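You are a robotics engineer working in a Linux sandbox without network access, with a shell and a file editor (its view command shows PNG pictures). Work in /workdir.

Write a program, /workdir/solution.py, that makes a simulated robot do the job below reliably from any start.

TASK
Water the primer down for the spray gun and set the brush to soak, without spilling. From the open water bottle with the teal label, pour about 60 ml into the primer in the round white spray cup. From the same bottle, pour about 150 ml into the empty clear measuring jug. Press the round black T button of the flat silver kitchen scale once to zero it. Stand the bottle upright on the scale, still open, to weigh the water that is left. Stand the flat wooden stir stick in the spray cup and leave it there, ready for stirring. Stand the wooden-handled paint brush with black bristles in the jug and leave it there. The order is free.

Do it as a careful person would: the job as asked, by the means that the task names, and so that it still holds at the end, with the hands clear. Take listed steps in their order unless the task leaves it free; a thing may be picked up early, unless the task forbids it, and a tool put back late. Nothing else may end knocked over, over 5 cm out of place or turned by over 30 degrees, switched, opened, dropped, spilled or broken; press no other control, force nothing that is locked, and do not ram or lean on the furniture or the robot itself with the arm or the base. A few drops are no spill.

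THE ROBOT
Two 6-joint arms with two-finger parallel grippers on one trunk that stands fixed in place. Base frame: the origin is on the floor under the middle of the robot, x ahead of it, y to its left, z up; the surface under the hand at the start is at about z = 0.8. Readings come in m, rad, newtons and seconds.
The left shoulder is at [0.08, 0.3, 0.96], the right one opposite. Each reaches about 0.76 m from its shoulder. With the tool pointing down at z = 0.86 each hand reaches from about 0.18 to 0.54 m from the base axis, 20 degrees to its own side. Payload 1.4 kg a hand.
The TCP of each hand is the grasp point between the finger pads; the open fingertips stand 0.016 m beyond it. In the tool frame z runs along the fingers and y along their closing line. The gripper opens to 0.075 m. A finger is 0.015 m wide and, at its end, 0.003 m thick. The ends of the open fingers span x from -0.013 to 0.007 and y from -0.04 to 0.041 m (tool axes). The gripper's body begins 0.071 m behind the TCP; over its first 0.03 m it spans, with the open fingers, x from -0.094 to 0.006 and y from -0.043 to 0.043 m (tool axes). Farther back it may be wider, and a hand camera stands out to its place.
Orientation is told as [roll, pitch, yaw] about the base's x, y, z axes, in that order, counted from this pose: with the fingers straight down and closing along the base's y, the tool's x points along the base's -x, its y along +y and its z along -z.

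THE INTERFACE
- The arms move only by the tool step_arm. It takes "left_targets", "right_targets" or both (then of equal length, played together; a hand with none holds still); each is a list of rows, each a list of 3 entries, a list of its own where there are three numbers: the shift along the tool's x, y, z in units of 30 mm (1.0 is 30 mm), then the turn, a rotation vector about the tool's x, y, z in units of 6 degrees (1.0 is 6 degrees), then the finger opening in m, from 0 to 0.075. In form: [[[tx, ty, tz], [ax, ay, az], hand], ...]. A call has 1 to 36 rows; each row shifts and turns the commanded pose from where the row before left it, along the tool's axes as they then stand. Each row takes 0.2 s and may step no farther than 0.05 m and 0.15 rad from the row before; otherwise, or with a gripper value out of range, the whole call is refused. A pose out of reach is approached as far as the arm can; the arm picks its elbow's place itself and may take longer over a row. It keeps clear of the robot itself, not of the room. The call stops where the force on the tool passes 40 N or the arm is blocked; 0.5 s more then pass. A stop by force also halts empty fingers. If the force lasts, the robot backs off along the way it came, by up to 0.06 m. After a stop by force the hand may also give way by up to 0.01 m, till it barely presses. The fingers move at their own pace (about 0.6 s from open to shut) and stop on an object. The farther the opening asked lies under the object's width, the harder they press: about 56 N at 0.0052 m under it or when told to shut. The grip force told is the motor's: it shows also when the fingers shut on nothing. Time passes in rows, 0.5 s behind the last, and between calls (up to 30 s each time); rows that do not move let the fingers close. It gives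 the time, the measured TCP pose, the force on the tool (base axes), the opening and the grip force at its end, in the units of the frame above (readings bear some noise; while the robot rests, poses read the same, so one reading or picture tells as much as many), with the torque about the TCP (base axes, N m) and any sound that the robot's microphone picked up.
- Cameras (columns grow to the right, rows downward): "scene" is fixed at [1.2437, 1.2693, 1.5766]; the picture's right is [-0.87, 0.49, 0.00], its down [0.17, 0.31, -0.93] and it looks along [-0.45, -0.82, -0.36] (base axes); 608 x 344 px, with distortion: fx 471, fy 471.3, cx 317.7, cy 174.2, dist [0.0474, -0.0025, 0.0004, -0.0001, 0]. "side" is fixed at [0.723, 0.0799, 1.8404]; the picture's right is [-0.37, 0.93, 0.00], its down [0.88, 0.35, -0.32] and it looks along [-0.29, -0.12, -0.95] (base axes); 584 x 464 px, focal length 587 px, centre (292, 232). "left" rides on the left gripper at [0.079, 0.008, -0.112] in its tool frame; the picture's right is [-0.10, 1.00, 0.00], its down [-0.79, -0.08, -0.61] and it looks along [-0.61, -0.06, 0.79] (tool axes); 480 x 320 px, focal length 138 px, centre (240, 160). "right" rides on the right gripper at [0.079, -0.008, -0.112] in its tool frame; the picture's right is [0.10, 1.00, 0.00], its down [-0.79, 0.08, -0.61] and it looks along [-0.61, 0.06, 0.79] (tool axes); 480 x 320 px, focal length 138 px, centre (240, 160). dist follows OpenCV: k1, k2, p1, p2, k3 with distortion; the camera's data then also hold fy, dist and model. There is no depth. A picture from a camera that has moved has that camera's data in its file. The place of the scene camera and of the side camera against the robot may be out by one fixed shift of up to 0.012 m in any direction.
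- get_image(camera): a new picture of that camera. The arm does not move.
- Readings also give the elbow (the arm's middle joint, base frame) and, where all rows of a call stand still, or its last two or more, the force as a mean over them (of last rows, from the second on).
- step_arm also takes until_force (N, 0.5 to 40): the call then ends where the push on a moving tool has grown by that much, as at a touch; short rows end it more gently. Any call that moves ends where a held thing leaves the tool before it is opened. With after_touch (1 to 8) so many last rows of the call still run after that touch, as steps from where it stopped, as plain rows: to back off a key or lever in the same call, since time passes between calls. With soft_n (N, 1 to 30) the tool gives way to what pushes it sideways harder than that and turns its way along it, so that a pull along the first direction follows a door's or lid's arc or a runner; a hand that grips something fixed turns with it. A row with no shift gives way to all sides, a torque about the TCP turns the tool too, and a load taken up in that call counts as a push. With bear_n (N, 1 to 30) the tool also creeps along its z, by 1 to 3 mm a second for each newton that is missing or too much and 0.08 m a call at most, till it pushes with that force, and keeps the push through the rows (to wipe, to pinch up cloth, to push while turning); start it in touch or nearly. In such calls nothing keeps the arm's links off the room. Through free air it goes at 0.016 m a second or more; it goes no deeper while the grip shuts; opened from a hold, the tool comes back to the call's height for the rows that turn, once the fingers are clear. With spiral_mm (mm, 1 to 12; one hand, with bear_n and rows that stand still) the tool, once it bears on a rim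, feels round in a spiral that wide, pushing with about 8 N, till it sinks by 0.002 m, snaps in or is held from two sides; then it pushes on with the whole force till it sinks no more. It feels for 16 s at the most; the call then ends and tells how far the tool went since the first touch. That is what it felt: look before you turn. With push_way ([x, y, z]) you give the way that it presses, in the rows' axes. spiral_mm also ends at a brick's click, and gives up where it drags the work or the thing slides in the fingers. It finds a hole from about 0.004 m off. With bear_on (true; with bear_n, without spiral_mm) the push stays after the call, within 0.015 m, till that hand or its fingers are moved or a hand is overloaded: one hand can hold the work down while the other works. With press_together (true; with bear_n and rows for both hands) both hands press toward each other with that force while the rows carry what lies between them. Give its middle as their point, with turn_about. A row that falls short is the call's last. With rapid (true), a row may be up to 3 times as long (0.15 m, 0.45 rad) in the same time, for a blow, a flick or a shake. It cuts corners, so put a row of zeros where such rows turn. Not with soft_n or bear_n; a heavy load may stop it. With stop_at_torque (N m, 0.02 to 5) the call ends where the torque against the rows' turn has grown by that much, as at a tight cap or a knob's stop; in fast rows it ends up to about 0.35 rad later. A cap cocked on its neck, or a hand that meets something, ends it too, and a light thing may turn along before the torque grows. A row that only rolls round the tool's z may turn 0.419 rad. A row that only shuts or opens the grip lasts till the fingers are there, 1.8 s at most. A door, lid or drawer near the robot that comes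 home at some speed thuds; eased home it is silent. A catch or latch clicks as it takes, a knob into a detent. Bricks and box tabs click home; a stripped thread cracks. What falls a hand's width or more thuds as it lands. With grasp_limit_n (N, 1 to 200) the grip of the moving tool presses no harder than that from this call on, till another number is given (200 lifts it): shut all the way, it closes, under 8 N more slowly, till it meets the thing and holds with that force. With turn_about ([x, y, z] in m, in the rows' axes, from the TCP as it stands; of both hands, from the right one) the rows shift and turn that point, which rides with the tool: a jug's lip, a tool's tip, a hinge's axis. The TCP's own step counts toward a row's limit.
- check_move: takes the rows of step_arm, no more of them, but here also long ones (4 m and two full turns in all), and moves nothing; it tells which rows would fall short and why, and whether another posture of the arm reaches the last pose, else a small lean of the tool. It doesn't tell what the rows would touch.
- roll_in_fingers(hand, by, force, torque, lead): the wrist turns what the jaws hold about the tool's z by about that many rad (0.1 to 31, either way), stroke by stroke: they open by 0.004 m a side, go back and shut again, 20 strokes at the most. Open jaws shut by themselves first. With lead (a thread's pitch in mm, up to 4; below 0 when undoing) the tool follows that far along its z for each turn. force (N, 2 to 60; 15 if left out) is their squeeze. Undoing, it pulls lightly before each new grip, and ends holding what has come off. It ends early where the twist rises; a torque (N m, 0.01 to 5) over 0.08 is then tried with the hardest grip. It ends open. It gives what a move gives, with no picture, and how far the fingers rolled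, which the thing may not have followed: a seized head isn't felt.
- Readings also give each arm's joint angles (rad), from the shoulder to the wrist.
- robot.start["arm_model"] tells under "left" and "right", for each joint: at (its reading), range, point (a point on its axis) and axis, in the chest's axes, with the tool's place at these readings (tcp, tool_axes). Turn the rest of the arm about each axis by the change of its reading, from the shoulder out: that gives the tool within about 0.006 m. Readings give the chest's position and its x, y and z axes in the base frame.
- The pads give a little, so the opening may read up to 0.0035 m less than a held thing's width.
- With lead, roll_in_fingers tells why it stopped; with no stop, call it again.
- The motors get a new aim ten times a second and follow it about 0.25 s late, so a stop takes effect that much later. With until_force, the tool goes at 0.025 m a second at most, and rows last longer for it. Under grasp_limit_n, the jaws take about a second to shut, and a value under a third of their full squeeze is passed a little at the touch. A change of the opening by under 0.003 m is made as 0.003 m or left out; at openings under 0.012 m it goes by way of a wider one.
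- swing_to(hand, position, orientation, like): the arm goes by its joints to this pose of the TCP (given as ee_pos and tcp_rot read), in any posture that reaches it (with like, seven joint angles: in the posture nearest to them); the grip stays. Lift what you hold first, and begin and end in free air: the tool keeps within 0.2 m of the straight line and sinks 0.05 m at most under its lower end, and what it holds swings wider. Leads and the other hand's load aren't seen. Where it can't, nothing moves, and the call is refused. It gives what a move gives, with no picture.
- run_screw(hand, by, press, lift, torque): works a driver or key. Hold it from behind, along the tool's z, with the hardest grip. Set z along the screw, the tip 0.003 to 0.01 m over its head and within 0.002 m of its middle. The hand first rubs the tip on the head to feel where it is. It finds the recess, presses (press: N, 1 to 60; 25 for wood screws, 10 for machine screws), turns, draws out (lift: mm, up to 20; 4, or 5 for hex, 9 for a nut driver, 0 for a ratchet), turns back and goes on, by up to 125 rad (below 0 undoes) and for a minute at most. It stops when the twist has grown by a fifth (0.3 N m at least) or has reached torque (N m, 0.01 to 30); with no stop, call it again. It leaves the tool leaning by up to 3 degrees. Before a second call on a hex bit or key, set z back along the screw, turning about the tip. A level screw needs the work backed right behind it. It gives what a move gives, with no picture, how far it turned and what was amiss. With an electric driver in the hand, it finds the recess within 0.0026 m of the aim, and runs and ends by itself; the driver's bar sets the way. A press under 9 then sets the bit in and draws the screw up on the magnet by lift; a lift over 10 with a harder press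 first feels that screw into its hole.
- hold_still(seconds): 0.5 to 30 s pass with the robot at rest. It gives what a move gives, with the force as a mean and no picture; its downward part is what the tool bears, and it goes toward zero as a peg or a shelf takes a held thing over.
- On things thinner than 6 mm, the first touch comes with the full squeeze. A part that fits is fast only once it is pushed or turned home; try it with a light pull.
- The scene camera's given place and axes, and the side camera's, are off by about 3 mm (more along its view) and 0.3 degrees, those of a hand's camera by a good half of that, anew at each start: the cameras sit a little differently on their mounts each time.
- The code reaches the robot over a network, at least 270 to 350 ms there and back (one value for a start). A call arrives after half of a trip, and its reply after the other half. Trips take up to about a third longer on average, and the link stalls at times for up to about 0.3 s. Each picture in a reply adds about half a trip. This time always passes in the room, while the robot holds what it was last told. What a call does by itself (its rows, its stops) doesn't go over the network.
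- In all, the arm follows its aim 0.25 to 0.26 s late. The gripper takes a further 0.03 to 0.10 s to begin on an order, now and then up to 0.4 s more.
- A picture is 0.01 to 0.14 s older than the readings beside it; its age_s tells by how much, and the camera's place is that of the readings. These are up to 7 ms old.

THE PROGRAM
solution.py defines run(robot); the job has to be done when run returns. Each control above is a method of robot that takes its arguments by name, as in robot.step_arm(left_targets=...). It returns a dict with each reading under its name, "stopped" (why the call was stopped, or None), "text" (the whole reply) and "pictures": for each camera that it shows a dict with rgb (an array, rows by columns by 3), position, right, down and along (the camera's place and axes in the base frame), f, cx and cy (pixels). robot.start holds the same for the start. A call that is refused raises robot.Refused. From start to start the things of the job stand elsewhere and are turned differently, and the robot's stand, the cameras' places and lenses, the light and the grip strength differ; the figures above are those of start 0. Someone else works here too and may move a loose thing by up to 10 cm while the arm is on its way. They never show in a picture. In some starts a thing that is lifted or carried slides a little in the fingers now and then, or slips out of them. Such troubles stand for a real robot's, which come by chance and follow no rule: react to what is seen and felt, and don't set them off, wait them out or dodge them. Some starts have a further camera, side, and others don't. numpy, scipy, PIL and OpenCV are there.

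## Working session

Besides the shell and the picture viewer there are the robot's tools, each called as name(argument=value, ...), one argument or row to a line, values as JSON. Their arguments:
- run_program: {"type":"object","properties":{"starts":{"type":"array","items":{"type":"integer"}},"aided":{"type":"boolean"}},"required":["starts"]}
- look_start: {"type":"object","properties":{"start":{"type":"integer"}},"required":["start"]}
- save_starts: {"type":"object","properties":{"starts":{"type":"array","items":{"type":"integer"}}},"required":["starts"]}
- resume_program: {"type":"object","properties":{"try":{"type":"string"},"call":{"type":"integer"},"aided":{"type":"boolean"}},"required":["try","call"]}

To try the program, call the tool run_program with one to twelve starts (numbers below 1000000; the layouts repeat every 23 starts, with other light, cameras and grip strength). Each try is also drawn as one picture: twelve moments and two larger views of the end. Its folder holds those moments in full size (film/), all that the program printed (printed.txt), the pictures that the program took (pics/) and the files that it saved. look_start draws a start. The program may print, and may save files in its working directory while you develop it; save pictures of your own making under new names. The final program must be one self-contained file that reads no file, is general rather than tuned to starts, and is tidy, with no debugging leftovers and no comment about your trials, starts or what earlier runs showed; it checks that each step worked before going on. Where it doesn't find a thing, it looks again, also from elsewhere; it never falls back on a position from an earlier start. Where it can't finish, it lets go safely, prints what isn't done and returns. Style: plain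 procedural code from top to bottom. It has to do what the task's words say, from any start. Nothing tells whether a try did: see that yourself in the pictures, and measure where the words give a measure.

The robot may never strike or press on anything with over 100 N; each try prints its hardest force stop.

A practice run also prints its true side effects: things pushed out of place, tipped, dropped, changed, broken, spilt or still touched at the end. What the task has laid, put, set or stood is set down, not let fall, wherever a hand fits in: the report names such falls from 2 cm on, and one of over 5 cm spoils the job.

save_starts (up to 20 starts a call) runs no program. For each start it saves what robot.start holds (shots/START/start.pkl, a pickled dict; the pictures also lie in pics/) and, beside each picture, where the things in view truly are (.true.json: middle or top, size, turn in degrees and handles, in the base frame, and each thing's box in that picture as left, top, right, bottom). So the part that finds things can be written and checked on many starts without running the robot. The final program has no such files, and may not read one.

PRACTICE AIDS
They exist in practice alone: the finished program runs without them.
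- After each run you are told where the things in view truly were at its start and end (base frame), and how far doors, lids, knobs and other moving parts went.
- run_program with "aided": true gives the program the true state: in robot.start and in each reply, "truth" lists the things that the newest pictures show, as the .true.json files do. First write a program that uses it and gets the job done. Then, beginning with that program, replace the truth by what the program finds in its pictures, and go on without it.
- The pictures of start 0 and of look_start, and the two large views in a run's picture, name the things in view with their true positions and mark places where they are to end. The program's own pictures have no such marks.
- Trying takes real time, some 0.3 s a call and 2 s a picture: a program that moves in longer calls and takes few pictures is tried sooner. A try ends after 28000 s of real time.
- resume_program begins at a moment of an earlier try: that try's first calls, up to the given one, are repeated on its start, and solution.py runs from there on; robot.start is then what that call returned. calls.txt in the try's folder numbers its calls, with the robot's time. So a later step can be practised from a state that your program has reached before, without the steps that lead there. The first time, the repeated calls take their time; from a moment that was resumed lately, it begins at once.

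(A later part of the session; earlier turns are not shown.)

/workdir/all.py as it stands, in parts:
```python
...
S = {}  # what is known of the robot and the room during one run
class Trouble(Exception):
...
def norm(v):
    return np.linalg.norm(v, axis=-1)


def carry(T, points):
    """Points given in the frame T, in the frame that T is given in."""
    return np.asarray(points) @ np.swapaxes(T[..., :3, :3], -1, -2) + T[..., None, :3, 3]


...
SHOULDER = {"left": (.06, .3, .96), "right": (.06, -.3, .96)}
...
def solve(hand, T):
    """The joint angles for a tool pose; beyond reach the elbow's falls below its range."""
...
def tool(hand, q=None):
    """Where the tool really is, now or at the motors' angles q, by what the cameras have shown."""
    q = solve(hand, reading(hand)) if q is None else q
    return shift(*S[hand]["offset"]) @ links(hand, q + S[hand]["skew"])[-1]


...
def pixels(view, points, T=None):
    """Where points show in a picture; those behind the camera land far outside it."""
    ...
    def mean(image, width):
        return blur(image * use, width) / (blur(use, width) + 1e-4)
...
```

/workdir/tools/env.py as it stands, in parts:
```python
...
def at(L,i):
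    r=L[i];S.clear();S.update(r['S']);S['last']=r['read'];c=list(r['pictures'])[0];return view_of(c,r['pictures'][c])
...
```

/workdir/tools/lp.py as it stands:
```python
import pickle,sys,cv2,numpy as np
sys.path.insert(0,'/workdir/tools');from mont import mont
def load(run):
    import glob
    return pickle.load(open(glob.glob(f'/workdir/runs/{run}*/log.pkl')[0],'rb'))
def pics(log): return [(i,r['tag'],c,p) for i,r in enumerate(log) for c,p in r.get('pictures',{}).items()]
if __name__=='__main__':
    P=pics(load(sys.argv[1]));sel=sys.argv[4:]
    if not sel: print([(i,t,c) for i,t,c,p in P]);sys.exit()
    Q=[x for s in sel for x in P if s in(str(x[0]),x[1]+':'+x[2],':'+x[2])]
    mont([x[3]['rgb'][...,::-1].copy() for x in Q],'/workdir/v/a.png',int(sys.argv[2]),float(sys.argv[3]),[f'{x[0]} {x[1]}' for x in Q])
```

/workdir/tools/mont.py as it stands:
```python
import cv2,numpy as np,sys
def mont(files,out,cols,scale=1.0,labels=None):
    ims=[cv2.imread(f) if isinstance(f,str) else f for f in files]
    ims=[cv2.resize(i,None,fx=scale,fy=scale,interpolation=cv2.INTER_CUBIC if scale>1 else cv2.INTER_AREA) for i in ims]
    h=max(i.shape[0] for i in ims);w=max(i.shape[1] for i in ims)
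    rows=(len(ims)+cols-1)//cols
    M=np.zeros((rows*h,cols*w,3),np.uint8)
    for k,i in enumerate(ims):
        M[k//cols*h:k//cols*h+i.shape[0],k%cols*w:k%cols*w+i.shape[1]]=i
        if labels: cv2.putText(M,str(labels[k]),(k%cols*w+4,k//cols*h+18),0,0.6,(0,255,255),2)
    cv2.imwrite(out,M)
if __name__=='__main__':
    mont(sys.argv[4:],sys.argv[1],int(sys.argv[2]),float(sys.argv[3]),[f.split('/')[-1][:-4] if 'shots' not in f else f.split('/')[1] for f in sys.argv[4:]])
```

```bash
cd /workdir/tools && cat > c12.py <<'E'
from env import *
L=load(sys.argv[1]);tm=None
for i,r in enumerate(L[:-2]):
    if r['tag']=='get_image' and r['kw']['camera']=='side':
        v=at(L,i);T=tool('left');k=4
        g=cv2.resize(v['rgb'].mean(2).astype(np.float32),None,fx=k,fy=k,interpolation=cv2.INTER_CUBIC);g=np.log(np.maximum(g,1)+5)
        p=(pixels(v,carry(T,[(-.04,0,-.05)]))[0]+.5)*k
        if tm is None: tm=cv2.getRectSubPix(g,(200,160),tuple(map(float,p)))
        s=cv2.getRectSubPix(g,(200+200,160+200),tuple(map(float,p)));m=cv2.matchTemplate(s,tm,cv2.TM_CCOEFF_NORMED);_,q,_,loc=cv2.minMaxLoc(m)
        d=np.array(loc)-100;ax=np.diff(pixels(v,carry(T,[(-.04,0,-.05),(-.04,0,-.04)])),axis=0)[0]*k/10
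        e=d@ax/(ax@ax);R=r['read'];rad=norm(T[:2,3]-SHOULDER['left'][:2])*1e3
        print(i,R['t'],'cmd e %.2f'%solve('left',S['left']['command'])[2],np.array(R['left_joint angles'])[[1,3,4]],'z %.3f'%T[2,3],'model r %.1f dev %.1f true %.1f q%.2f'%(rad,e,rad+e,q),'short' if 'short' in R['text'] else '')
E
python c12.py 029_start2313
```

```text
2 61.6 cmd e 0.95 [ 1.232  0.955 -0.675] z 0.947 model r 734.9 dev 0.0 true 734.9 q1.00 
4 64.8 cmd e 0.64 [ 1.384  0.654 -0.527] z 0.943 model r 756.3 dev -4.1 true 752.2 q0.91 
6 66.5 cmd e 0.64 [ 1.384  0.654 -0.527] z 0.944 model r 756.3 dev -4.1 true 752.2 q0.91 
8 68.2 cmd e 0.64 [ 1.384  0.654 -0.527] z 0.944 model r 756.3 dev -4.1 true 752.2 q0.91 
10 69.8 cmd e 0.64 [ 1.384  0.654 -0.527] z 0.944 model r 756.3 dev -4.1 true 752.2 q0.91 
12 71.5 cmd e 0.64 [ 1.384  0.654 -0.527] z 0.943 model r 756.3 dev -4.1 true 752.2 q0.91 
14 73.2 cmd e 0.64 [ 1.384  0.654 -0.527] z 0.943 model r 756.4 dev -4.1 true 752.3 q0.91 
16 76.6 cmd e 0.49 [ 1.487  0.49  -0.442] z 0.927 model r 762.8 dev -11.8 true 751.0 q0.88 
18 78.2 cmd e 0.49 [ 1.492  0.483 -0.436] z 0.924 model r 762.5 dev -11.8 true 750.7 q0.88 
20 79.9 cmd e 0.49 [ 1.492  0.483 -0.436] z 0.924 model r 762.5 dev -11.8 true 750.7 q0.88 
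22 81.5 cmd e 0.49 [ 1.492  0.483 -0.436] z 0.925 model r 762.6 dev -11.5 true 751.0 q0.88 
24 83.2 cmd e 0.49 [ 1.492  0.483 -0.436] z 0.925 model r 762.6 dev -11.5 true 751.0 q0.88 
26 84.8 cmd e 0.49 [ 1.492  0.483 -0.436] z 0.925 model r 762.6 dev -11.5 true 751.0 q0.88 
28 88.2 cmd e 0.37 [ 1.583  0.335 -0.344] z 0.907 model r 764.6 dev -17.7 true 746.9 q0.92 
30 89.8 cmd e 0.37 [ 1.564  0.346 -0.365] z 0.921 model r 765.5 dev -21.0 true 744.6 q0.90 
32 91.5 cmd e 0.37 [ 1.564  0.346 -0.365] z 0.921 model r 765.5 dev -21.4 true 744.2 q0.90 
34 93.2 cmd e 0.37 [ 1.564  0.346 -0.365] z 0.921 model r 765.5 dev -21.4 true 744.2 q0.90 
36 94.9 cmd e 0.37 [ 1.564  0.346 -0.365] z 0.921 model r 765.5 dev -21.4 true 744.2 q0.90 
38 96.6 cmd e 0.37 [ 1.562  0.347 -0.367] z 0.921 model r 765.5 dev -21.4 true 744.2 q0.90 
40 99.8 cmd e 0.24 [ 1.56   0.298 -0.356] z 0.946 model r 767.1 dev -6.6 true 760.5 q0.85 
42 101.5 cmd e 0.24 [ 1.566  0.298 -0.347] z 0.938 model r 767.0 dev 3.5 true 770.5 q0.88 
44 103.1 cmd e 0.24 [ 1.567  0.288 -0.346] z 0.943 model r 767.4 dev 4.4 true 771.8 q0.89 
46 104.8 cmd e 0.24 [ 1.567  0.288 -0.346] z 0.943 model r 767.4 dev 4.8 true 772.2 q0.89 
48 106.5 cmd e 0.24 [ 1.567  0.288 -0.346] z 0.943 model r 767.4 dev 4.8 true 772.2 q0.89 
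50 108.1 cmd e 0.24 [ 1.567  0.286 -0.346] z 0.943 model r 767.4 dev 4.8 true 772.2 q0.89 
52 109.7 cmd e 0.24 [ 1.567  0.286 -0.346] z 0.943 model r 767.4 dev 4.8 true 772.2 q0.89 
54 111.3 cmd e 0.24 [ 1.569  0.286 -0.346] z 0.943 model r 767.4 dev 4.8 true 772.2 q0.89 
56 114.0 cmd e 0.24 [ 1.569  0.284 -0.344] z 0.943 model r 767.4 dev 4.8 true 772.2 q0.89 
58 116.7 cmd e 0.24 [ 1.569  0.284 -0.344] z 0.942 model r 767.4 dev 4.8 true 772.2 q0.89 
60 119.3 cmd e 0.24 [ 1.569  0.283 -0.344] z 0.942 model r 767.4 dev 4.8 true 772.2 q0.89 
62 121.1 cmd e 0.24 [ 1.571  0.283 -0.344] z 0.942 model r 767.4 dev 4.8 true 772.2 q0.89 
64 122.7 cmd e 0.24 [ 1.571  0.283 -0.344] z 0.942 model r 767.4 dev 4.8 true 772.2 q0.89 short
66 124.6 cmd e 0.24 [ 1.571  0.281 -0.344] z 0.942 model r 767.4 dev 4.8 true 772.2 q0.89 short
68 126.5 cmd e 0.24 [ 1.571  0.281 -0.344] z 0.942 model r 767.4 dev 4.8 true 772.2 q0.89 short
70 128.4 cmd e 0.24 [ 1.571  0.281 -0.344] z 0.942 model r 767.4 dev 4.8 true 772.2 q0.89 short
72 130.2 cmd e 0.24 [ 1.573  0.281 -0.344] z 0.942 model r 767.4 dev 5.2 true 772.6 q0.89 short
74 132.1 cmd e 0.24 [ 1.616  0.262 -0.307] z 0.908 model r 765.0 dev 2.0 true 767.0 q0.87 short
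76 133.9 cmd e 0.24 [ 1.571  0.278 -0.351] z 0.946 model r 767.5 dev 6.4 true 773.9 q0.85 short
```

```bash
cd /workdir && ls dev src tools runs | head -100 && cat mk.sh && wc -l src/*.py
```

```text
dev:
__pycache__
cam.py
ctl.py
exp_dip.py
kin.py
reg.py
resume.py
tail.py

runs:
003_start0
006_start3
007_start3
008_start1
008_start116
008_start24
008_start47
008_start70
008_start93
009_start11
010_start1
011_start0
011_start1
012_start0
013_start0
014_start0
015_start0
016_start0
016_start13
017_start13
017_start14
017_start20
017_start21
017_start22
017_start6
018_start13
019_start13
020_start2
020_start4
020_start5
020_start7
020_start8
021_start8
022_start2301
022_start2306
022_start2307
022_start2308
022_start2309
022_start2310
022_start2313
022_start2318
023_start2313
024_start2313
025_start2313
026_start2313
027_start2313
028_start2313
029_start2313

src:
a_head.py
b_arm.py
c_see.py
d_reg.py
e_find.py
f_plan.py
g_task.py

tools:
a1.py
a2.py
a3.py
a4.py
a5.py
a6.py
a7.py
a8.py
a9.py
b1.py
b2.py
b3.py
b4.py
b5.py
b6.py
b7.py
c1.py
c10.py
c11.py
c12.py
c2.py
c3.py
c4.py
c5.py
c6.py
c7.py
c8.py
c9.py
dry.py
env.py
#!/bin/sh
cd /workdir
if [ "$1" = final ]; then cat src/*.py > solution.py; else cat src/*.py dev/tail.py > solution.py; fi
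python -m py_compile solution.py && wc -l solution.py
   77 src/a_head.py
  155 src/b_arm.py
  274 src/c_see.py
   95 src/d_reg.py
  105 src/e_find.py
  155 src/f_plan.py
  596 src/g_task.py
 1457 total
```

```bash
cd /workdir && cat src/a_head.py src/b_arm.py
```

```text
"""Water the primer down, fill the jug, weigh the bottle, stand the stick and the brush.

The things are found by fitting their known outlines to the pictures. The kitchen scale
measures the pours: the bottle is weighed before and after each one, and topped up from below.
Poses are 4 x 4 matrices in the base frame; a thing's own frame has its origin under its middle.
"""
import cv2
import numpy as np
from scipy.ndimage import distance_transform_edt, gaussian_filter1d
from scipy.spatial.transform import Rotation

TABLE = 0.8
HANDS = ("left", "right")
DEG = np.pi / 180
UP = np.array([0, 0, 1.0])
S = {}  # what is known of the robot and the room during one run


class Trouble(Exception):
    """A step could not be done."""


# ---------------------------------------------------------------- poses

def stack(*parts):
    return np.stack(np.broadcast_arrays(*parts), -1).astype(float)


def shift(x=0.0, y=0.0, z=0.0):
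    offset = stack(x, y, z)
    T = np.tile(np.eye(4), offset.shape[:-1] + (1, 1))
    T[..., :3, 3] = offset
    return T


def turn(x=0.0, y=0.0, z=0.0):
    vector = stack(x, y, z)
    T = np.tile(np.eye(4), vector.shape[:-1] + (1, 1))
    T[..., :3, :3] = Rotation.from_rotvec(vector.reshape(-1, 3)).as_matrix().reshape(vector.shape + (3,))
    return T


def twist(d):
    """The pose for three shifts and a rotation vector."""
    d = np.moveaxis(np.asarray(d, float), -1, 0)
    return shift(*d[:3]) @ turn(*d[3:])


def untwist(T):
    return np.r_[T[:3, 3], Rotation.from_matrix(T[:3, :3]).as_rotvec()]


inv = np.linalg.inv


def norm(v):
    return np.linalg.norm(v, axis=-1)


def carry(T, points):
    """Points given in the frame T, in the frame that T is given in."""
    return np.asarray(points) @ np.swapaxes(T[..., :3, :3], -1, -2) + T[..., None, :3, 3]


def heading(T):
    return np.arctan2(T[1, 0], T[0, 0])


def aim(yaw, pitch):
    """The tool pointing towards yaw, pitch below the horizon, with its camera underneath."""
    return turn(z=yaw) @ turn(y=np.pi / 2 + np.asarray(pitch))


def between(A, B, parts):
    return A @ twist(np.multiply.outer(parts, untwist(inv(A) @ B)))




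# ---------------------------------------------------------------- the arms

SHOULDER = {"left": (.06, .3, .96), "right": (.06, -.3, .96)}
OFFSET, UPPER, FORE, WRIST, CROOK = .02, .264, .2522, .0738, .2402
HUB = np.array([-.0427, 0, -.167])  # where the last two axes cross, in the tool's frame
LOW = np.array([-2.5, -1.536, .24, -1.536, -1.536, -2.059])
HIGH = np.array([2.5, 2.059, 3.054, 1.536, 1.536, 2.059])
STIFFNESS = np.array([80, 78, 85, 10, 10, 10])  # N m per rad
FRICTION = np.array([4, 13, 10, 12, 6, 5]) / 1000  # how far each joint trails its command
DOWN = np.diag([-1.0, 1, -1, 1])
WIDE, TIP = .075, .016


def links(hand, q):
    """The frames of upper arm, forearm, wrist and tool at these joint angles."""
    pan, lift, elbow, bend, side, roll = np.moveaxis(q, -1, 0)
    upper = shift(*SHOULDER[hand]) @ turn(z=pan) @ shift(x=OFFSET) @ turn(y=lift)
    fore = upper @ shift(z=UPPER) @ turn(y=elbow - CROOK)
    wrist = fore @ shift(z=FORE) @ turn(y=bend + CROOK)
    return upper, fore, wrist, wrist @ shift(z=WRIST) @ turn(x=-side) @ turn(z=roll) @ shift(*-HUB)


def solve(hand, T):
    """The joint angles for a tool pose; beyond reach the elbow's falls below its range."""
    hub = T[..., :3, 3] + T[..., :3, :3] @ HUB - SHOULDER[hand]
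    pan = np.arctan2(hub[..., 1], hub[..., 0])
    axes = turn(z=-pan) @ T
    slope = (np.arctan2(axes[..., 0, 2], axes[..., 2, 2]) + 1) % (2 * np.pi) - 1
    axes = turn(y=-slope) @ axes
    out = np.hypot(hub[..., 0], hub[..., 1]) - OFFSET - WRIST * np.sin(slope)
    up = hub[..., 2] - WRIST * np.cos(slope)
    cosine = (out ** 2 + up ** 2 - UPPER ** 2 - FORE ** 2) / (2 * UPPER * FORE)
    elbow = np.arccos(np.clip(cosine, -1, 1))
    lift = np.arctan2(out, up) - np.arctan2(FORE * np.sin(elbow), UPPER + FORE * np.cos(elbow))
    return stack(pan, lift, elbow + CROOK - np.maximum(cosine - 1, 0), slope - lift - elbow - CROOK,
                 np.arctan2(axes[..., 1, 2], axes[..., 2, 2]), np.arctan2(-axes[..., 0, 1], axes[..., 0, 0]))


def reading(hand):
    T = shift(*S["last"][hand + "_ee_pos"])
    T[:3, :3] = Rotation.from_euler("xyz", S["last"][hand + "_tcp_rot"]).as_matrix()
    return T @ DOWN


def tool(hand, q=None):
    """Where the tool really is, now or at the motors' angles q, by what the cameras have shown."""
    q = solve(hand, reading(hand)) if q is None else q
    return shift(*S[hand]["offset"]) @ links(hand, q + S[hand]["skew"])[-1]


def target(hand):
    return tool(hand, S[hand]["q"])


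def angles(hand, T):
    return solve(hand, shift(*-S[hand]["offset"]) @ T) - S[hand]["skew"]


def opening(hand):
    return S["last"][hand + "_opening"]


def beads(start, end, radius, count):
    """A row of spheres, each as x, y, z and radius."""
    return np.c_[np.linspace(start, end, count), np.full(count, radius)]


def placed(T, spheres):
    centres = carry(T, spheres[:, :3])
    return np.concatenate([centres, np.broadcast_to(spheres[:, 3:], centres.shape[:-1] + (1,))], -1)


def gripper(gap):
    """Spheres that fill the fingers, their rack, the motor and the camera."""
    parts = [beads((-.043, 0, -.1), (-.043, 0, -.17), .031, 3), beads((0, 0, -.12), (.07, 0, -.12), .013, 4),
             beads((.084, -.008, -.12), (.084, .008, -.12), .018, 2)]
    for side in (-1, 0, 1):
        parts.append(beads((-.08, .03 * side, -.072), (-.008, .03 * side, -.072), .017, 4))
    for side in (-1, 1):
        corner = side * (gap / 2 + .023)
        parts.append(beads((-.085, corner, -.054), (.006, corner, -.054), .007, 4))
        for part, count in ((.04, 3), (.2, 3), (.4, 4), (.62, 4), (.88, 4)):
            radius = .003 + .011 * part
            y, z = side * (gap / 2 + radius), TIP - .071 * part
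            parts.append(beads((-.012 - .088 * part + radius, y, z), (.008 - radius, y, z), radius, count))
    return np.vstack(parts)


def body(hand, T, gap):
    """Spheres that fill an arm whose tool is at T."""
    upper, fore, wrist, _ = links(hand, solve(hand, T))
    return np.concatenate([
        placed(upper, beads((0, 0, 0), (0, 0, UPPER), .04, 6)),
        placed(fore, beads((-.055, 0, .02), (0, 0, FORE), .044, 6)),
        placed(wrist, beads((0, 0, WRIST), (-.075, 0, WRIST), .042, 3)),
        placed(T, gripper(gap))], -2)


def lead(hand, q):
    """How far the command has to be ahead of the joints, for their friction and the load's sag."""
    arm = S[hand]
    centre = arm["grip"] @ (0, 0, .07, 1)
    heights = links(hand, q + 1e-4 * np.eye(7)[:, :6])[-1][:, 2] @ centre
    return arm["way"] * FRICTION + (heights[:6] - heights[6]) / 1e-4 * arm["load"] / STIFFNESS


def adopt(hand):
    """Take the arm's command to be where it stands."""
    arm = S[hand]
    arm["q"] = solve(hand, reading(hand))
    arm["command"] = links(hand, arm["q"] + lead(hand, arm["q"]))[-1]


def follow(hand, path, gap=None, load=None, **options):
    """Play joint angles, one row each, while the load borne changes evenly to the one given."""
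    arm, rows = S[hand], []
    if (path < LOW - .02).any() or (path > HIGH + .02).any():
        raise Trouble("the arm cannot reach there")
    arm["gap"] = arm["gap"] if gap is None else gap
    loads = np.linspace(arm["load"], arm["load"] if load is None else load, len(path) + 1)[1:]
    for q, arm["load"] in zip(path, loads):
        arm["way"] = np.clip(arm["way"] + np.clip((q - arm["q"]) / .003, -.7, .7), -1, 1)
        arm["q"] = q
        step = untwist(inv(arm["command"]) @ links(hand, np.clip(q + lead(hand, q), LOW + .003, HIGH - .003))[-1])
        count = int(max(norm(step[:3]) / .048, norm(step[3:]) / .145)) + 1
        step /= count
        arm["command"] = arm["command"] @ np.linalg.matrix_power(twist(step), count)
        rows += count * [[(step[:3] / .03).tolist(), (step[3:] / (6 * DEG)).tolist(), float(arm["gap"])]]
    for first in range(0, len(rows), 36):
        S["last"] = S["robot"].step_arm(**{hand + "_targets": rows[first:first + 36]}, **options)
        if S["last"]["stopped"]:
            if "left the tool" in S["last"]["stopped"]:
                arm.update(holds=None, load=0.0)
            adopt(hand)
            raise Trouble("the arm was stopped: " + S["last"]["stopped"])


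def paced(hand, path, speed):
    """Rows along a path of joint angles, easing in and out; speed is in metres per row."""
    steps = np.diff(links(hand, path)[-1], axis=0)
    run = np.r_[0, np.cumsum(np.maximum(norm(steps[:, :3, 3]), .3 * norm(steps[:, :3, :3]).max(1)) + 1e-9)]
    part = np.linspace(0, 1, int(1.5 * run[-1] / speed) + 4)[1:]
    return stack(*(np.interp(run[-1] * part ** 2 * (3 - 2 * part), run, joint) for joint in path.T))


def glide(hand, goal, speed=.015, **options):
    """Move the tool in a straight line."""
    line = between(target(hand), goal, np.linspace(0, 1, 20))
    follow(hand, paced(hand, angles(hand, line), speed), **options)


def stay(hand, rows, **options):
    follow(hand, np.tile(S[hand]["q"], (rows, 1)), **options)
```

```bash
cd /workdir && cat src/g_task.py
```

```text
# ---------------------------------------------------------------- looking before acting

CLOSE = {"bottle": .25, "scale": .4, "stick": .4, "brush": .35}  # least match in a hand's picture
HELD = {"bottle": .3, "stick": .5, "brush": .4}  # and of a held thing in the fixed cameras' pictures
LOOKOUTS = (("left", .5, .15), ("right", .45, -.15), ("left", .42, .33), ("right", .4, -.35), ("left", .65, .15))


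def need(*names):
    """Make sure that these things are known; those that are not are looked for from above."""
    for hand, x, y in LOOKOUTS:
        if all(name in S["things"] for name in names):
            return
        if not S[hand]["holds"]:
            travel(hand, shift(x, y, 1.1) @ aim(0, 1.45 - 2 * (x - .4)))
            view = look(hand)
            calibrate(hand, view, reading(hand))
            survey([view])
            park(hand)
    for name in names:
        if name not in S["things"]:
            raise Trouble(f"the {name} is nowhere to be seen")


def arrive(hand, pose, gap=None, at=None):
    """Go to a pose in free air, and make sure that nothing was moved meanwhile, least of all the thing at."""
    travel(hand, pose, gap)
    views = fixed_views()
    moved = survey(views)
    if at and S["match"][at] < .7 * SURE[at]:
        moved.append(at)
    if moved:
        raise Trouble(f"the {moved[0]} is not where it was")
    return views


def sight(hand, name):
    """See how a thing stands to the hand that is about to touch it, with that hand's camera."""
    view, known = look(hand), S["things"][name]
    if name == "bottle":  # glare changes its seeming width, so its distance is hardly left free
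        middle = shift(*known[:3, 3] + .1 * UP) @ turn(z=heading(tool(hand) @ turn(y=-np.pi / 2)))
        pose, match, _ = fit([view], name, known, (.0015, .004, .004, .008, .008, 0), middle)
    else:
        calibrate(hand, view, reading(hand))
        pose, match, _ = fit([view], name, known, on_bench(name, .004))
    if match < CLOSE[name]:
        raise Trouble(f"the {name} is not where it was")
    if name == "bottle":
        S[hand]["offset"] -= ((pose - known) @ (0, 0, .1, 1))[:3]
    else:
        S["things"][name] = pose


def check_hold(hand, views=None):
    """Make sure that the hand still has its thing, and see how it may have slid or swung in the fingers.

    The fixed cameras' views show where the thing is in the room; without them the hand's camera is used.
    """
    arm = S[hand]
    name, T = arm["holds"], tool(hand)
    if opening(hand) < .012:
        raise Trouble(f"the {name} has slipped out")
    spread, least = np.array([.007, .004, .005, .02, .04, .02]), HELD[name]
    if views is None:
        views, spread, least = [look(hand)], np.array([.006, .001, .002, .04, .04, .03]), 1.4 * least
    if name == "bottle":
        spread[[3, 5]] = 0
    views, known = [{**view, "loads": []} for view in views], T @ arm["grip"]
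    x, _, z = arm["grip"][:3, 2 if name == "bottle" else 0]
    pivot = T @ shift(z=TIP / 2) @ turn(y=-np.arctan(z / x))  # its x runs along the thing
    pose, match, _ = fit(views, name, known, spread, pivot)
    if name == "bottle" and norm(untwist(inv(known) @ pose)[3:]) < .045:
        pose, match, _ = fit(views, name, known, spread * (1, 1, 1, 0, 0, 0), pivot)
    for slide in (-.012, .012, -.036, .036):
        slid = pivot @ shift(x=slide) @ inv(pivot) @ known
        rough = fit(views, name, slid, (.012, *spread[1:3], 0, .12, 0), pivot)[0]
        other, better, _ = fit(views, name, rough, spread, pivot)
        if better > match + .06:
            pose, match = other, better
    if match > least:
        arm["grip"] = inv(T) @ pose


def shut(hand, name, force, widths):
    """Close the fingers on a thing and make sure that they have it."""
    gap = S[hand]["gap"]
    stay(hand, 1, gap=0, grasp_limit_n=force)
    stay(hand, 3)
    if not widths[0] < opening(hand) < widths[1]:
        stay(hand, 1, gap=gap)
        raise Trouble(f"the fingers missed the {name}")
    meant = inv(target(hand)) @ S["things"][name]
    miss = untwist(inv(tool(hand)) @ target(hand)) * (1, 0, 1, 0, 1, 0)  # the pads set the rest right
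    S[hand].update(holds=name, grip=twist(miss) @ meant)


def let_go(hand, gap):
    stay(hand, 5, load=0.0)
    stay(hand, 1, gap=gap)
    S[hand]["holds"] = None


# ---------------------------------------------------------------- the scale

def zero_scale():
    """Press the T button till it clicks."""
    hand = "left"

    def touch(yaw, pitch):
        button = carry(S["things"]["scale"], [BUTTON])[0]
        return shift(*button) @ aim(yaw, pitch) @ shift(x=-.004, z=-TIP)

    def cost(yaw, pitch):
        T = touch(yaw, pitch)
        return risk(hand, T, 0, ("scale", "bench")) + risk(hand, shift(z=.07) @ T, 0) + .1 * yaw ** 2

    if S["clicked"]:
        return
    need("scale")
    way = plan("press the button", cost, (-1.5, 1.5), (1.3, 1.42))
    arrive(hand, shift(z=.07) @ touch(*way), 0)
    for height in (.025, .008):
        sight(hand, "scale")
        glide(hand, shift(z=height) @ touch(*way))
    for depth in (.007, .012, .018):
        glide(hand, shift(z=-depth) @ touch(*way), .004)
        S["clicked"] = "click" in S["last"]["text"]
        if S["clicked"]:
            break
    glide(hand, shift(z=.06) @ touch(*way))
    if not S["clicked"]:
        raise Trouble("the button did not click")


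def read_scale():
    """The grams that the scale shows, read from close above, if need be from either side."""
    hand = "left"

    def pose(yaw, pitch, distance):
        display = shift(*carry(S["things"]["scale"], [DISPLAY])[0])
        return display @ aim(yaw, pitch) @ turn(y=-.1) @ shift(z=-distance) @ turn(y=.1) @ shift(-.079, 0, .112)

    def cost(yaw, pitch, distance):
        return risk(hand, pose(yaw, pitch, distance), WIDE) + 40 * distance - pitch + .1 * yaw ** 2

    for yaws in ((-1.7, 0), (0, 1.7)):
        way, least = cheapest(cost, yaws, (.9, 1.57), (.14, .25))
        if least < FORBIDDEN:
            travel(hand, pose(*way), WIDE)
            for _ in range(2):
                view = look(hand)
                spread = (.006, .006, .004, .025, .025, .04)
                grams = read_display(view, fit([view], "scale", S["things"]["scale"], spread, tool(hand))[0])
                if grams is not None and EMPTY < grams < S.get("grams", 600) + 4:
                    return grams
    raise Trouble("the scale cannot be read")


# ---------------------------------------------------------------- the bottle

WANTED = {"jug": 150, "cup": 60}  # ml
NEAR_ENOUGH = {"jug": 8, "cup": 5}
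LIP, MOUTH = .011, .199  # the radius and height of the bottle's opening
EMPTY = 20  # the bare bottle's grams
LINGER = 18  # the ml that stand above the lip without running over it
DRAIN = 3.5  # the seconds in which the rest of what stands above the lip falls to 1 / e


def on_scale():
    bottle = S["things"]["bottle"]
    return not holder("bottle") and over_scale(bottle, PAN[:2], .04) and bottle[2, 3] > TABLE + PAN[2] / 2


def drawn(T, up, back):
    return shift(z=up) @ T @ shift(z=-back)


def fetch_bottle(yaw):
    """Pinch a bottle that is all but out of reach with the fingertips, and stand it a little nearer."""
    hand, arm = "left", S["left"]
    grasp = shift(*S["things"]["bottle"][:3, 3] + .13 * UP) @ aim(yaw, -.03)
    if risk(hand, drawn(grasp, .01, .05), WIDE, ("bottle",)) >= FORBIDDEN:
        raise Trouble("no room to fetch the bottle")
    arrive(hand, drawn(grasp, .03, .11), WIDE)
    sight(hand, "bottle")
    glide(hand, drawn(grasp, .01, .05))
    stretched = np.maximum(angles(hand, grasp @ shift(z=.008)), LOW)
    follow(hand, np.linspace(arm["q"], stretched, 30))  # by the joints, for the elbow is quick near its end
    shut(hand, "bottle", 12, (.04, .066))
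    follow(hand, np.linspace(stretched, angles(hand, drawn(grasp, .012, .03)), 14), load=3.0)
    glide(hand, drawn(grasp, .012, .07), .006)
    glide(hand, drawn(grasp, -.01, .07), .004)
    let_go(hand, WIDE)
    S["things"]["bottle"] = shift(*(tool(hand) @ arm["grip"])[:2, 3], TABLE)
    glide(hand, drawn(grasp, .03, .15))
    park(hand)
    survey(fixed_views())


def take_bottle():
    """Take the bottle by its middle."""
    hand = "left"

    def grasp(yaw, pitch, height):
        return shift(*S["things"]["bottle"][:3, 3]) @ shift(z=height) @ aim(yaw, pitch) @ shift(z=.004)

    def cost(yaw, pitch, height):
        T = grasp(yaw, pitch, height)
        near = sum(risk(hand, pose, WIDE, ("bottle",)) for pose in (T, drawn(T, .06, .015), drawn(T, 0, .06)))
        return near + risk(hand, drawn(T, .03, .11), WIDE) + ((height - .085) / .03) ** 2

    x, y, _ = S["things"]["bottle"][:3, 3] - SHOULDER[hand]
    if np.hypot(x, y) > .745:
        fetch_bottle(np.arctan2(y, x))
    ranges = ((.22, .22), (.09, .09)) if on_scale() else ((0, .35), (.085, .125))
    way = plan("take the bottle", cost, (-1.4, 1.2), *ranges)
    arrive(hand, drawn(grasp(*way), .03, .11), WIDE)
    sight(hand, "bottle")
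    glide(hand, drawn(grasp(*way), 0, .06))
    sight(hand, "bottle")
    glide(hand, grasp(*way))
    S["things"]["bottle"] = shift(*S["things"]["bottle"][:3, 3]) @ turn(z=way[0])
    shut(hand, "bottle", 12, (.048, .066))
    stay(hand, 5, load=.0098 * S.get("grams", 360))
    glide(hand, drawn(target(hand), .06, .015))
    check_hold(hand, fixed_views())


def stand_bottle(foot, at=None):
    """Stand the held bottle at the place that foot() gives, and draw the hand back."""
    hand, arm = "left", S["left"]

    def stand(yaw):
        return shift(*foot()) @ turn(z=yaw) @ inv(arm["grip"])

    def cost(yaw):
        T, skip = stand(yaw), ("bottle",)
        return (risk(hand, T, WIDE, skip) + risk(hand, T @ shift(z=-.08), WIDE, skip)
                + risk(hand, shift(z=.045) @ T, WIDE, skip, load_of(hand)))

    yaw, = plan("stand the bottle", cost, (-1.4, 1.2))
    check_hold(hand, arrive(hand, shift(z=.045) @ stand(yaw), at=at))
    glide(hand, shift(z=-.004) @ stand(yaw), .008)
    let_go(hand, WIDE)
    S["things"]["bottle"] = shift(*foot())
    glide(hand, target(hand) @ shift(z=-.08))


def capacity(tilt):
    """The millilitres that stay in the bottle at a tilt."""
    z = np.arange(.0015, MOUTH, .001)
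    radius = np.interp(z, *PROFILE["bottle"].T) - .0008
    level = np.clip((LIP - (MOUTH - z) / np.tan(tilt)) / radius, -1, 1)
    return (radius ** 2 * (np.arccos(level) - level * np.sqrt(1 - level ** 2))).sum() * 1000


def tilt_for(grams):
    """The tilt at which the bottle begins to run when it has this weight."""
    tilts = np.arange(100, 20, -.5) * DEG
    return np.interp(grams - EMPTY - LINGER, [capacity(tilt) for tilt in tilts], tilts) + S["bias"]


def held_too_high():
    return inv(S["left"]["grip"])[2, 3] > .11


def pour(vessel):
    """Tip the held bottle over a vessel for as long as a dose takes that falls safely short of too much.

    Nothing is poured from a bottle that has slid far in the fingers.
    """
    hand, arm = "left", S["left"]
    if held_too_high():
        return
    missing = WANTED[vessel] - S["poured"][vessel]
    dose = min(missing, .7 * missing + 5)
    head = max(70, dose + 20)  # the ml that are brought above the lip
    rows = max(round((-DRAIN * np.log(1 - dose / head) - .5) / .2), 0)
    brink, peak = tilt_for(S["grams"]) - 3 * DEG, tilt_for(S["grams"] - head)
    first = brink - 12 * DEG

    def tipped(tilt, toward, spin, height, rise):
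        lip = shift(z=PROFILE[vessel][-1, 0] + height + rise * (peak - tilt)) @ turn(z=toward) @ shift(x=-.01)
        bottle = lip @ turn(y=tilt) @ shift(x=-LIP, z=-MOUTH) @ turn(z=np.pi / 2 + spin)
        return shift(*S["things"][vessel][:3, 3]) @ bottle @ inv(arm["grip"])

    def cost(toward, spin, height, rise):
        T = tipped(np.linspace(first, peak, 4)[:, None], toward, spin, height, rise)
        return risk(hand, T, .056, ("bottle",), load_of(hand)).mean(0) + 60 * height + 10 * rise + 8 * spin ** 2

    way = plan("pour", cost, (-2.9, -.8), (-.7, .1), (.03, .1), (0, .15))
    check_hold(hand, arrive(hand, tipped(first, *way), at=vessel))
    if held_too_high():
        return
    S["pouring"] = (vessel, None)
    try:
        glide(hand, tipped(brink, *way), .008)
        top = peak + np.clip(brink - tilt_of(tool(hand) @ arm["grip"]), -2 * DEG, 2 * DEG)
        tilts = np.r_[np.linspace(brink, top, 4)[1:], rows * [top], np.linspace(top, first, 8)[1:]]
        follow(hand, angles(hand, tipped(tilts, *way)), load=.0098 * (S["grams"] - dose))
    except Trouble:
        glide(hand, tipped(first, *way))
        raise
    S["pouring"] = (vessel, dose)


def weigh():
    """Stand the bottle on the scale, and book what it has lost since it last stood there."""
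    if not on_scale():
        if not holder("bottle"):
            take_bottle()
        stand_bottle(lambda: carry(S["things"]["scale"], [PAN])[0], "scale")
    grams = read_scale()
    if S["pouring"]:
        vessel, dose = S["pouring"]
        S["poured"][vessel] += S["grams"] - grams
        if dose:
            S["bias"] += tilt_for(S["grams"] - dose) - tilt_for(grams)
    S["grams"], S["pouring"] = grams, None


def share_water():
    """Pour and weigh by turns till both vessels have their share; the bottle stays on the scale."""
    need("scale", "bottle", "cup", "jug")
    if "grams" not in S or S["pouring"]:
        weigh()
    for vessel in WANTED:
        for _ in range(8):
            if S["poured"][vessel] >= WANTED[vessel] - NEAR_ENOUGH[vessel]:
                break
            if not holder("bottle"):
                take_bottle()
            pour(vessel)
            weigh()
        else:
            raise Trouble(f"the {vessel} does not fill")
    if not on_scale():
        weigh()
    park("left")


# ---------------------------------------------------------------- the stick and the brush

PLACES = {"stick": (-.12, 0), "brush": (-.085, -.065)}  # where along its length each may be held to stand it
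ANYWHERE = {"stick": (-.12, .12), "brush": (.033, .033)}  # and to lay it elsewhere
SLANT = {"stick": .08, "brush": .35}  # how far the fingers may lean along it
LEANS = {"stick": (.07, .14), "brush": (.1, .28)}
LEDGE = {"stick": .023, "brush": .025}  # how far from its vessel's axis each passes the rim when it is let go


def pinch(place, slant, about=0):
    """The tool in the frame of a flat thing, with its camera towards the working end unless turned about."""
    return shift(x=place) @ turn(z=about) @ turn(x=np.pi) @ turn(y=slant) @ shift(z=-TIP)


def gap_for(name, hold):
    near = np.mean(hold[..., 0, 3]) + np.array([-.012, 0, .012])
    return 2 * np.interp(near, *PROFILE[name].T).max() + .016


def standing(name, vessel, yaw, lean, height=0.0):
    """A flat thing that leans towards yaw in a vessel, or is that height above it on its way in.

    Its working end goes through the middle of the mouth, and then it is brought towards the rim.
    """
    depth = PROFILE[vessel][-1, 0]
    forward = np.clip(1 - height / (depth - .025), 0, 1) * (LEDGE[name] - depth * np.tan(lean))
    floor = shift(*S["things"][vessel][:3, 3] + (height + .004) * UP) @ turn(z=yaw) @ shift(x=forward)
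    return floor @ aim(0, lean) @ turn(x=np.pi) @ shift(x=-HALF[name][0], z=-THICK[name] / 2)


def pick_cost(hand, name, lying, hold):
    T, gap = lying @ hold, gap_for(name, hold)
    return risk(hand, T, gap, (name, "bench")) + risk(hand, T @ shift(z=-.06), gap, (name,))


def stand_cost(hand, name, vessel, hold, yaw, lean):
    T, over = (standing(name, vessel, yaw, lean, height) @ hold for height in (0, PROFILE[vessel][-1, 0] + .03))
    return sum(risk(hand, pose, WIDE, (name,)) for pose in (T, over, shift(z=.03) @ T @ shift(z=-.06)))


def pick(hand, name, hold):
    """Take a flat thing off the bench by its edges."""
    def above(height):
        return S["things"][name] @ hold @ shift(z=-height)

    def cost(x, y):
        T = shift(x, y, np.linspace(0, .05, 3)[:, None]) @ above(0)
        return risk(hand, T, gap, (name, "bench"), load_of(hand)).mean(0) + 2000 * (x ** 2 + y ** 2)

    gap = gap_for(name, hold)
    arrive(hand, above(.06), gap)
    sight(hand, name)
    glide(hand, above(.025))
    sight(hand, name)
    for depth in (.007, .012, .017):  # till the bench bears the fingertips
        glide(hand, above(-depth), .01)
        if (tool(hand) - target(hand))[2, 3] > .004:
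            S[hand]["offset"][2] -= (tool(hand) - above(.001))[2, 3]
            break
    shut(hand, name, 40, (gap - .028, gap - .008))
    # It is first drawn out from under whatever may overhang it.
    S["things"][name] = shift(*cheapest(cost, (-.04, .04), (-.04, .04))[0]) @ S["things"][name]
    glide(hand, above(-.002), .008)
    glide(hand, shift(z=.05) @ above(0), .01)
    check_hold(hand)


def lay(hand, lying):
    """Lay the held flat thing on the bench at this pose."""
    name, gap = S[hand]["holds"], min(opening(hand) + .018, WIDE)
    down = lying @ inv(S[hand]["grip"])
    travel(hand, down @ shift(z=-.045))
    glide(hand, shift(z=-.003) @ down, .01)
    let_go(hand, gap)
    S["things"][name] = lying
    glide(hand, target(hand) @ shift(z=-.06))


def best_hold(name, vessel):
    """The cost, hand and hold of the best way to take a flat thing and stand it in the vessel."""
    options = []
    for hand in HANDS:
        def cost(place, slant, yaw, lean):
            hold = pinch(place, slant)
            return (pick_cost(hand, name, S["things"][name], hold) + stand_cost(hand, name, vessel, hold, yaw, lean)
                    + slant ** 2 + 30 * place ** 2)
        way, least = cheapest(cost, PLACES[name], (-.08, SLANT[name]), (-1.5, 1.5), LEANS[name])
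        options.append((least, hand, pinch(*way[:2])))
    return min(options)


def best_move(name):
    """The cost, hand, hold and new pose of the best way to lay a flat thing where it is easier to take."""
    lying, middle, options = S["things"][name], np.mean(ANYWHERE[name]), []

    def laid(yaw, forward, aside):  # never nearer to the bench's front edge
        return shift(forward, aside) @ lying @ shift(x=middle) @ turn(z=yaw) @ shift(x=-middle)

    for hand in HANDS:
        for about in (0, np.pi):
            def cost(place, slant, next_slant, *move):
                hold, new, later = pinch(place, slant, about), laid(*move), pinch(np.mean(PLACES[name]), next_slant)
                return (pick_cost(hand, name, lying, hold) + pick_cost(hand, name, new, hold)
                        + np.min([pick_cost(taker, name, new, later) for taker in HANDS], 0)
                        + nearness(placed(new, filling(name)), (name, "bench")) + slant ** 2 + next_slant ** 2
                        + 50 * (place - middle) ** 2 + move[0] ** 2 + 50 * (move[1] ** 2 + move[2] ** 2))
            slants = SLANT[name] * np.array([(-1, 1), (.6, 1)])
            way, least = cheapest(cost, ANYWHERE[name], *slants, (-1.5, 1.5), (0, .06), (-.2, .2))
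            options.append((least, hand, about, pinch(*way[:2], about), laid(*way[3:])))
    return min(options)


def take_flat(name, vessel):
    """Pick a flat thing up so that it can be stood in the vessel; if need be it is laid better first."""
    least, hand, hold = best_hold(name, vessel)
    if least > 4:
        cost, mover, _, first_hold, lying = best_move(name)
        if cost + 2 < min(least, FORBIDDEN):
            pick(mover, name, first_hold)
            lay(mover, lying)
            least, hand, hold = best_hold(name, vessel)
            if hand != mover:
                park(mover)
    if least >= FORBIDDEN:
        raise Trouble(f"no room to take the {name}")
    pick(hand, name, hold)


def stand_in(name, vessel):
    """Stand a flat thing in a vessel, working end down."""
    if name in S["filled"]:
        return
    need(name, vessel)
    if not holder(name):
        take_flat(name, vessel)
    hand = holder(name)
    arm, depth = S[hand], PROFILE[vessel][-1, 0]
    way = plan(f"stand the {name}", lambda yaw, lean: stand_cost(hand, name, vessel, inv(arm["grip"]), yaw, lean),
               (-1.5, 1.5), LEANS[name])

    def inside(height):
        return standing(name, vessel, *way, height) @ inv(arm["grip"])

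    views = arrive(hand, inside(depth + .035), at=vessel)
    check_hold(hand)
    check_hold(hand, views)
    glide(hand, inside(depth + .012))
    check_hold(hand, fixed_views())
    glide(hand, inside(depth + .012))
    glide(hand, inside(depth - .025), .006)
    if tool(hand)[2, 3] > target(hand)[2, 3] + .012:
        raise Trouble(f"the {name} has caught on the rim")
    glide(hand, inside(-.006), .01)
    let_go(hand, WIDE)
    del S["things"][name]
    S["filled"][name] = vessel
    glide(hand, shift(z=.03) @ target(hand) @ shift(z=-.06))
    park(hand)
    lying, match = seek(fixed_views(), name, S["things"][vessel], .22)
    if match > SURE[name]:
        S["things"][name] = lying
        del S["filled"][name]
        raise Trouble(f"the {name} lies on the bench")


# ---------------------------------------------------------------- the job

def begin(robot):
    """Take the hands out of the way, set the cameras right and find the things."""
    cameras = [camera for camera in ("side", "scene") if camera in robot.start["pictures"]]
    S.clear()
    S.update(robot=robot, last=robot.start, fixed=dict.fromkeys(cameras, np.eye(4)), things={}, match={}, filled={},
             origin=np.zeros(3), clicked=False, poured=dict.fromkeys(WANTED, 0), pouring=None, bias=0.0)
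    for hand in HANDS:
        S[hand] = dict(offset=np.zeros(3), skew=np.zeros(6), sure=False, way=np.zeros(6), gap=WIDE,
                       holds=None, grip=np.eye(4), load=0.0)
        adopt(hand)
    first = {hand: (view_of(hand, robot.start["pictures"][hand]), reading(hand)) for hand in HANDS}
    for hand in HANDS:
        glide(hand, shift(z=.1) @ target(hand), .03)
        park(hand)
    views = fixed_views()
    S["bench"] = flatten(views[0], views[0]["T"])
    for camera, view in zip(cameras[1:], views[1:]):
        correction, match = register(view, view["T"][:3, 3], .008, .006)
        if match > .17:
            S["fixed"][camera], view["T"] = correction, correction @ view["T"]
    for hand, (view, read) in first.items():
        calibrate(hand, view, read)
        S["origin"] += (tool(hand, solve(hand, read)) - read)[:3, 3] / 2
    survey(views)


def recover():
    """After a mishap, draw both hands clear and look at everything afresh."""
    for hand in HANDS:
        if S[hand]["holds"] and opening(hand) < .012:
            S[hand].update(holds=None, load=0.0)
        back_off(hand)
        park(hand)
    S["match"], views = dict.fromkeys(SURE, 1.0), fixed_views()
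    survey(views)
    lost = [name for name in S["things"] if not holder(name) and S["match"][name] < .7 * SURE[name]]
    for name in lost:
        del S["things"][name]
    if lost:
        survey(views)


def put_back():
    """Set what the hands still hold down where it was taken from."""
    for hand in HANDS:
        name = S[hand]["holds"]
        if name == "bottle":
            stand_bottle(lambda: S["things"]["bottle"][:3, 3])
        elif name:
            lay(hand, S["things"][name])
        if name:
            park(hand)


def attempt(step, times):
    """Do a step, starting afresh after each mishap; gives whether it was done."""
    for count in range(times):
        try:
            if count:
                recover()
            step()
            return True
        except (Trouble, S["robot"].Refused) as trouble:
            print("Mishap:", trouble)
    return False


def look_over():
    """See that the bottle is still on the scale, and stand it there again if it is not."""
    survey(fixed_views())
    need("scale", "bottle")
    if not on_scale():
        weigh()
        park("left")


def run(robot):
    begin(robot)
    steps = {"zeroing the scale": zero_scale, "pouring and weighing the water": share_water,
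             "standing the stick in the cup": lambda: stand_in("stick", "cup"),
             "standing the brush in the jug": lambda: stand_in("brush", "jug"),
             "leaving the bottle on the scale": look_over}
    for what, step in steps.items():
        if not attempt(step, 8):
            print("Not done:", what)
            attempt(put_back, 3)
    print(f"By the scale, the jug got {S['poured']['jug']} ml and the cup {S['poured']['cup']} ml.")
```

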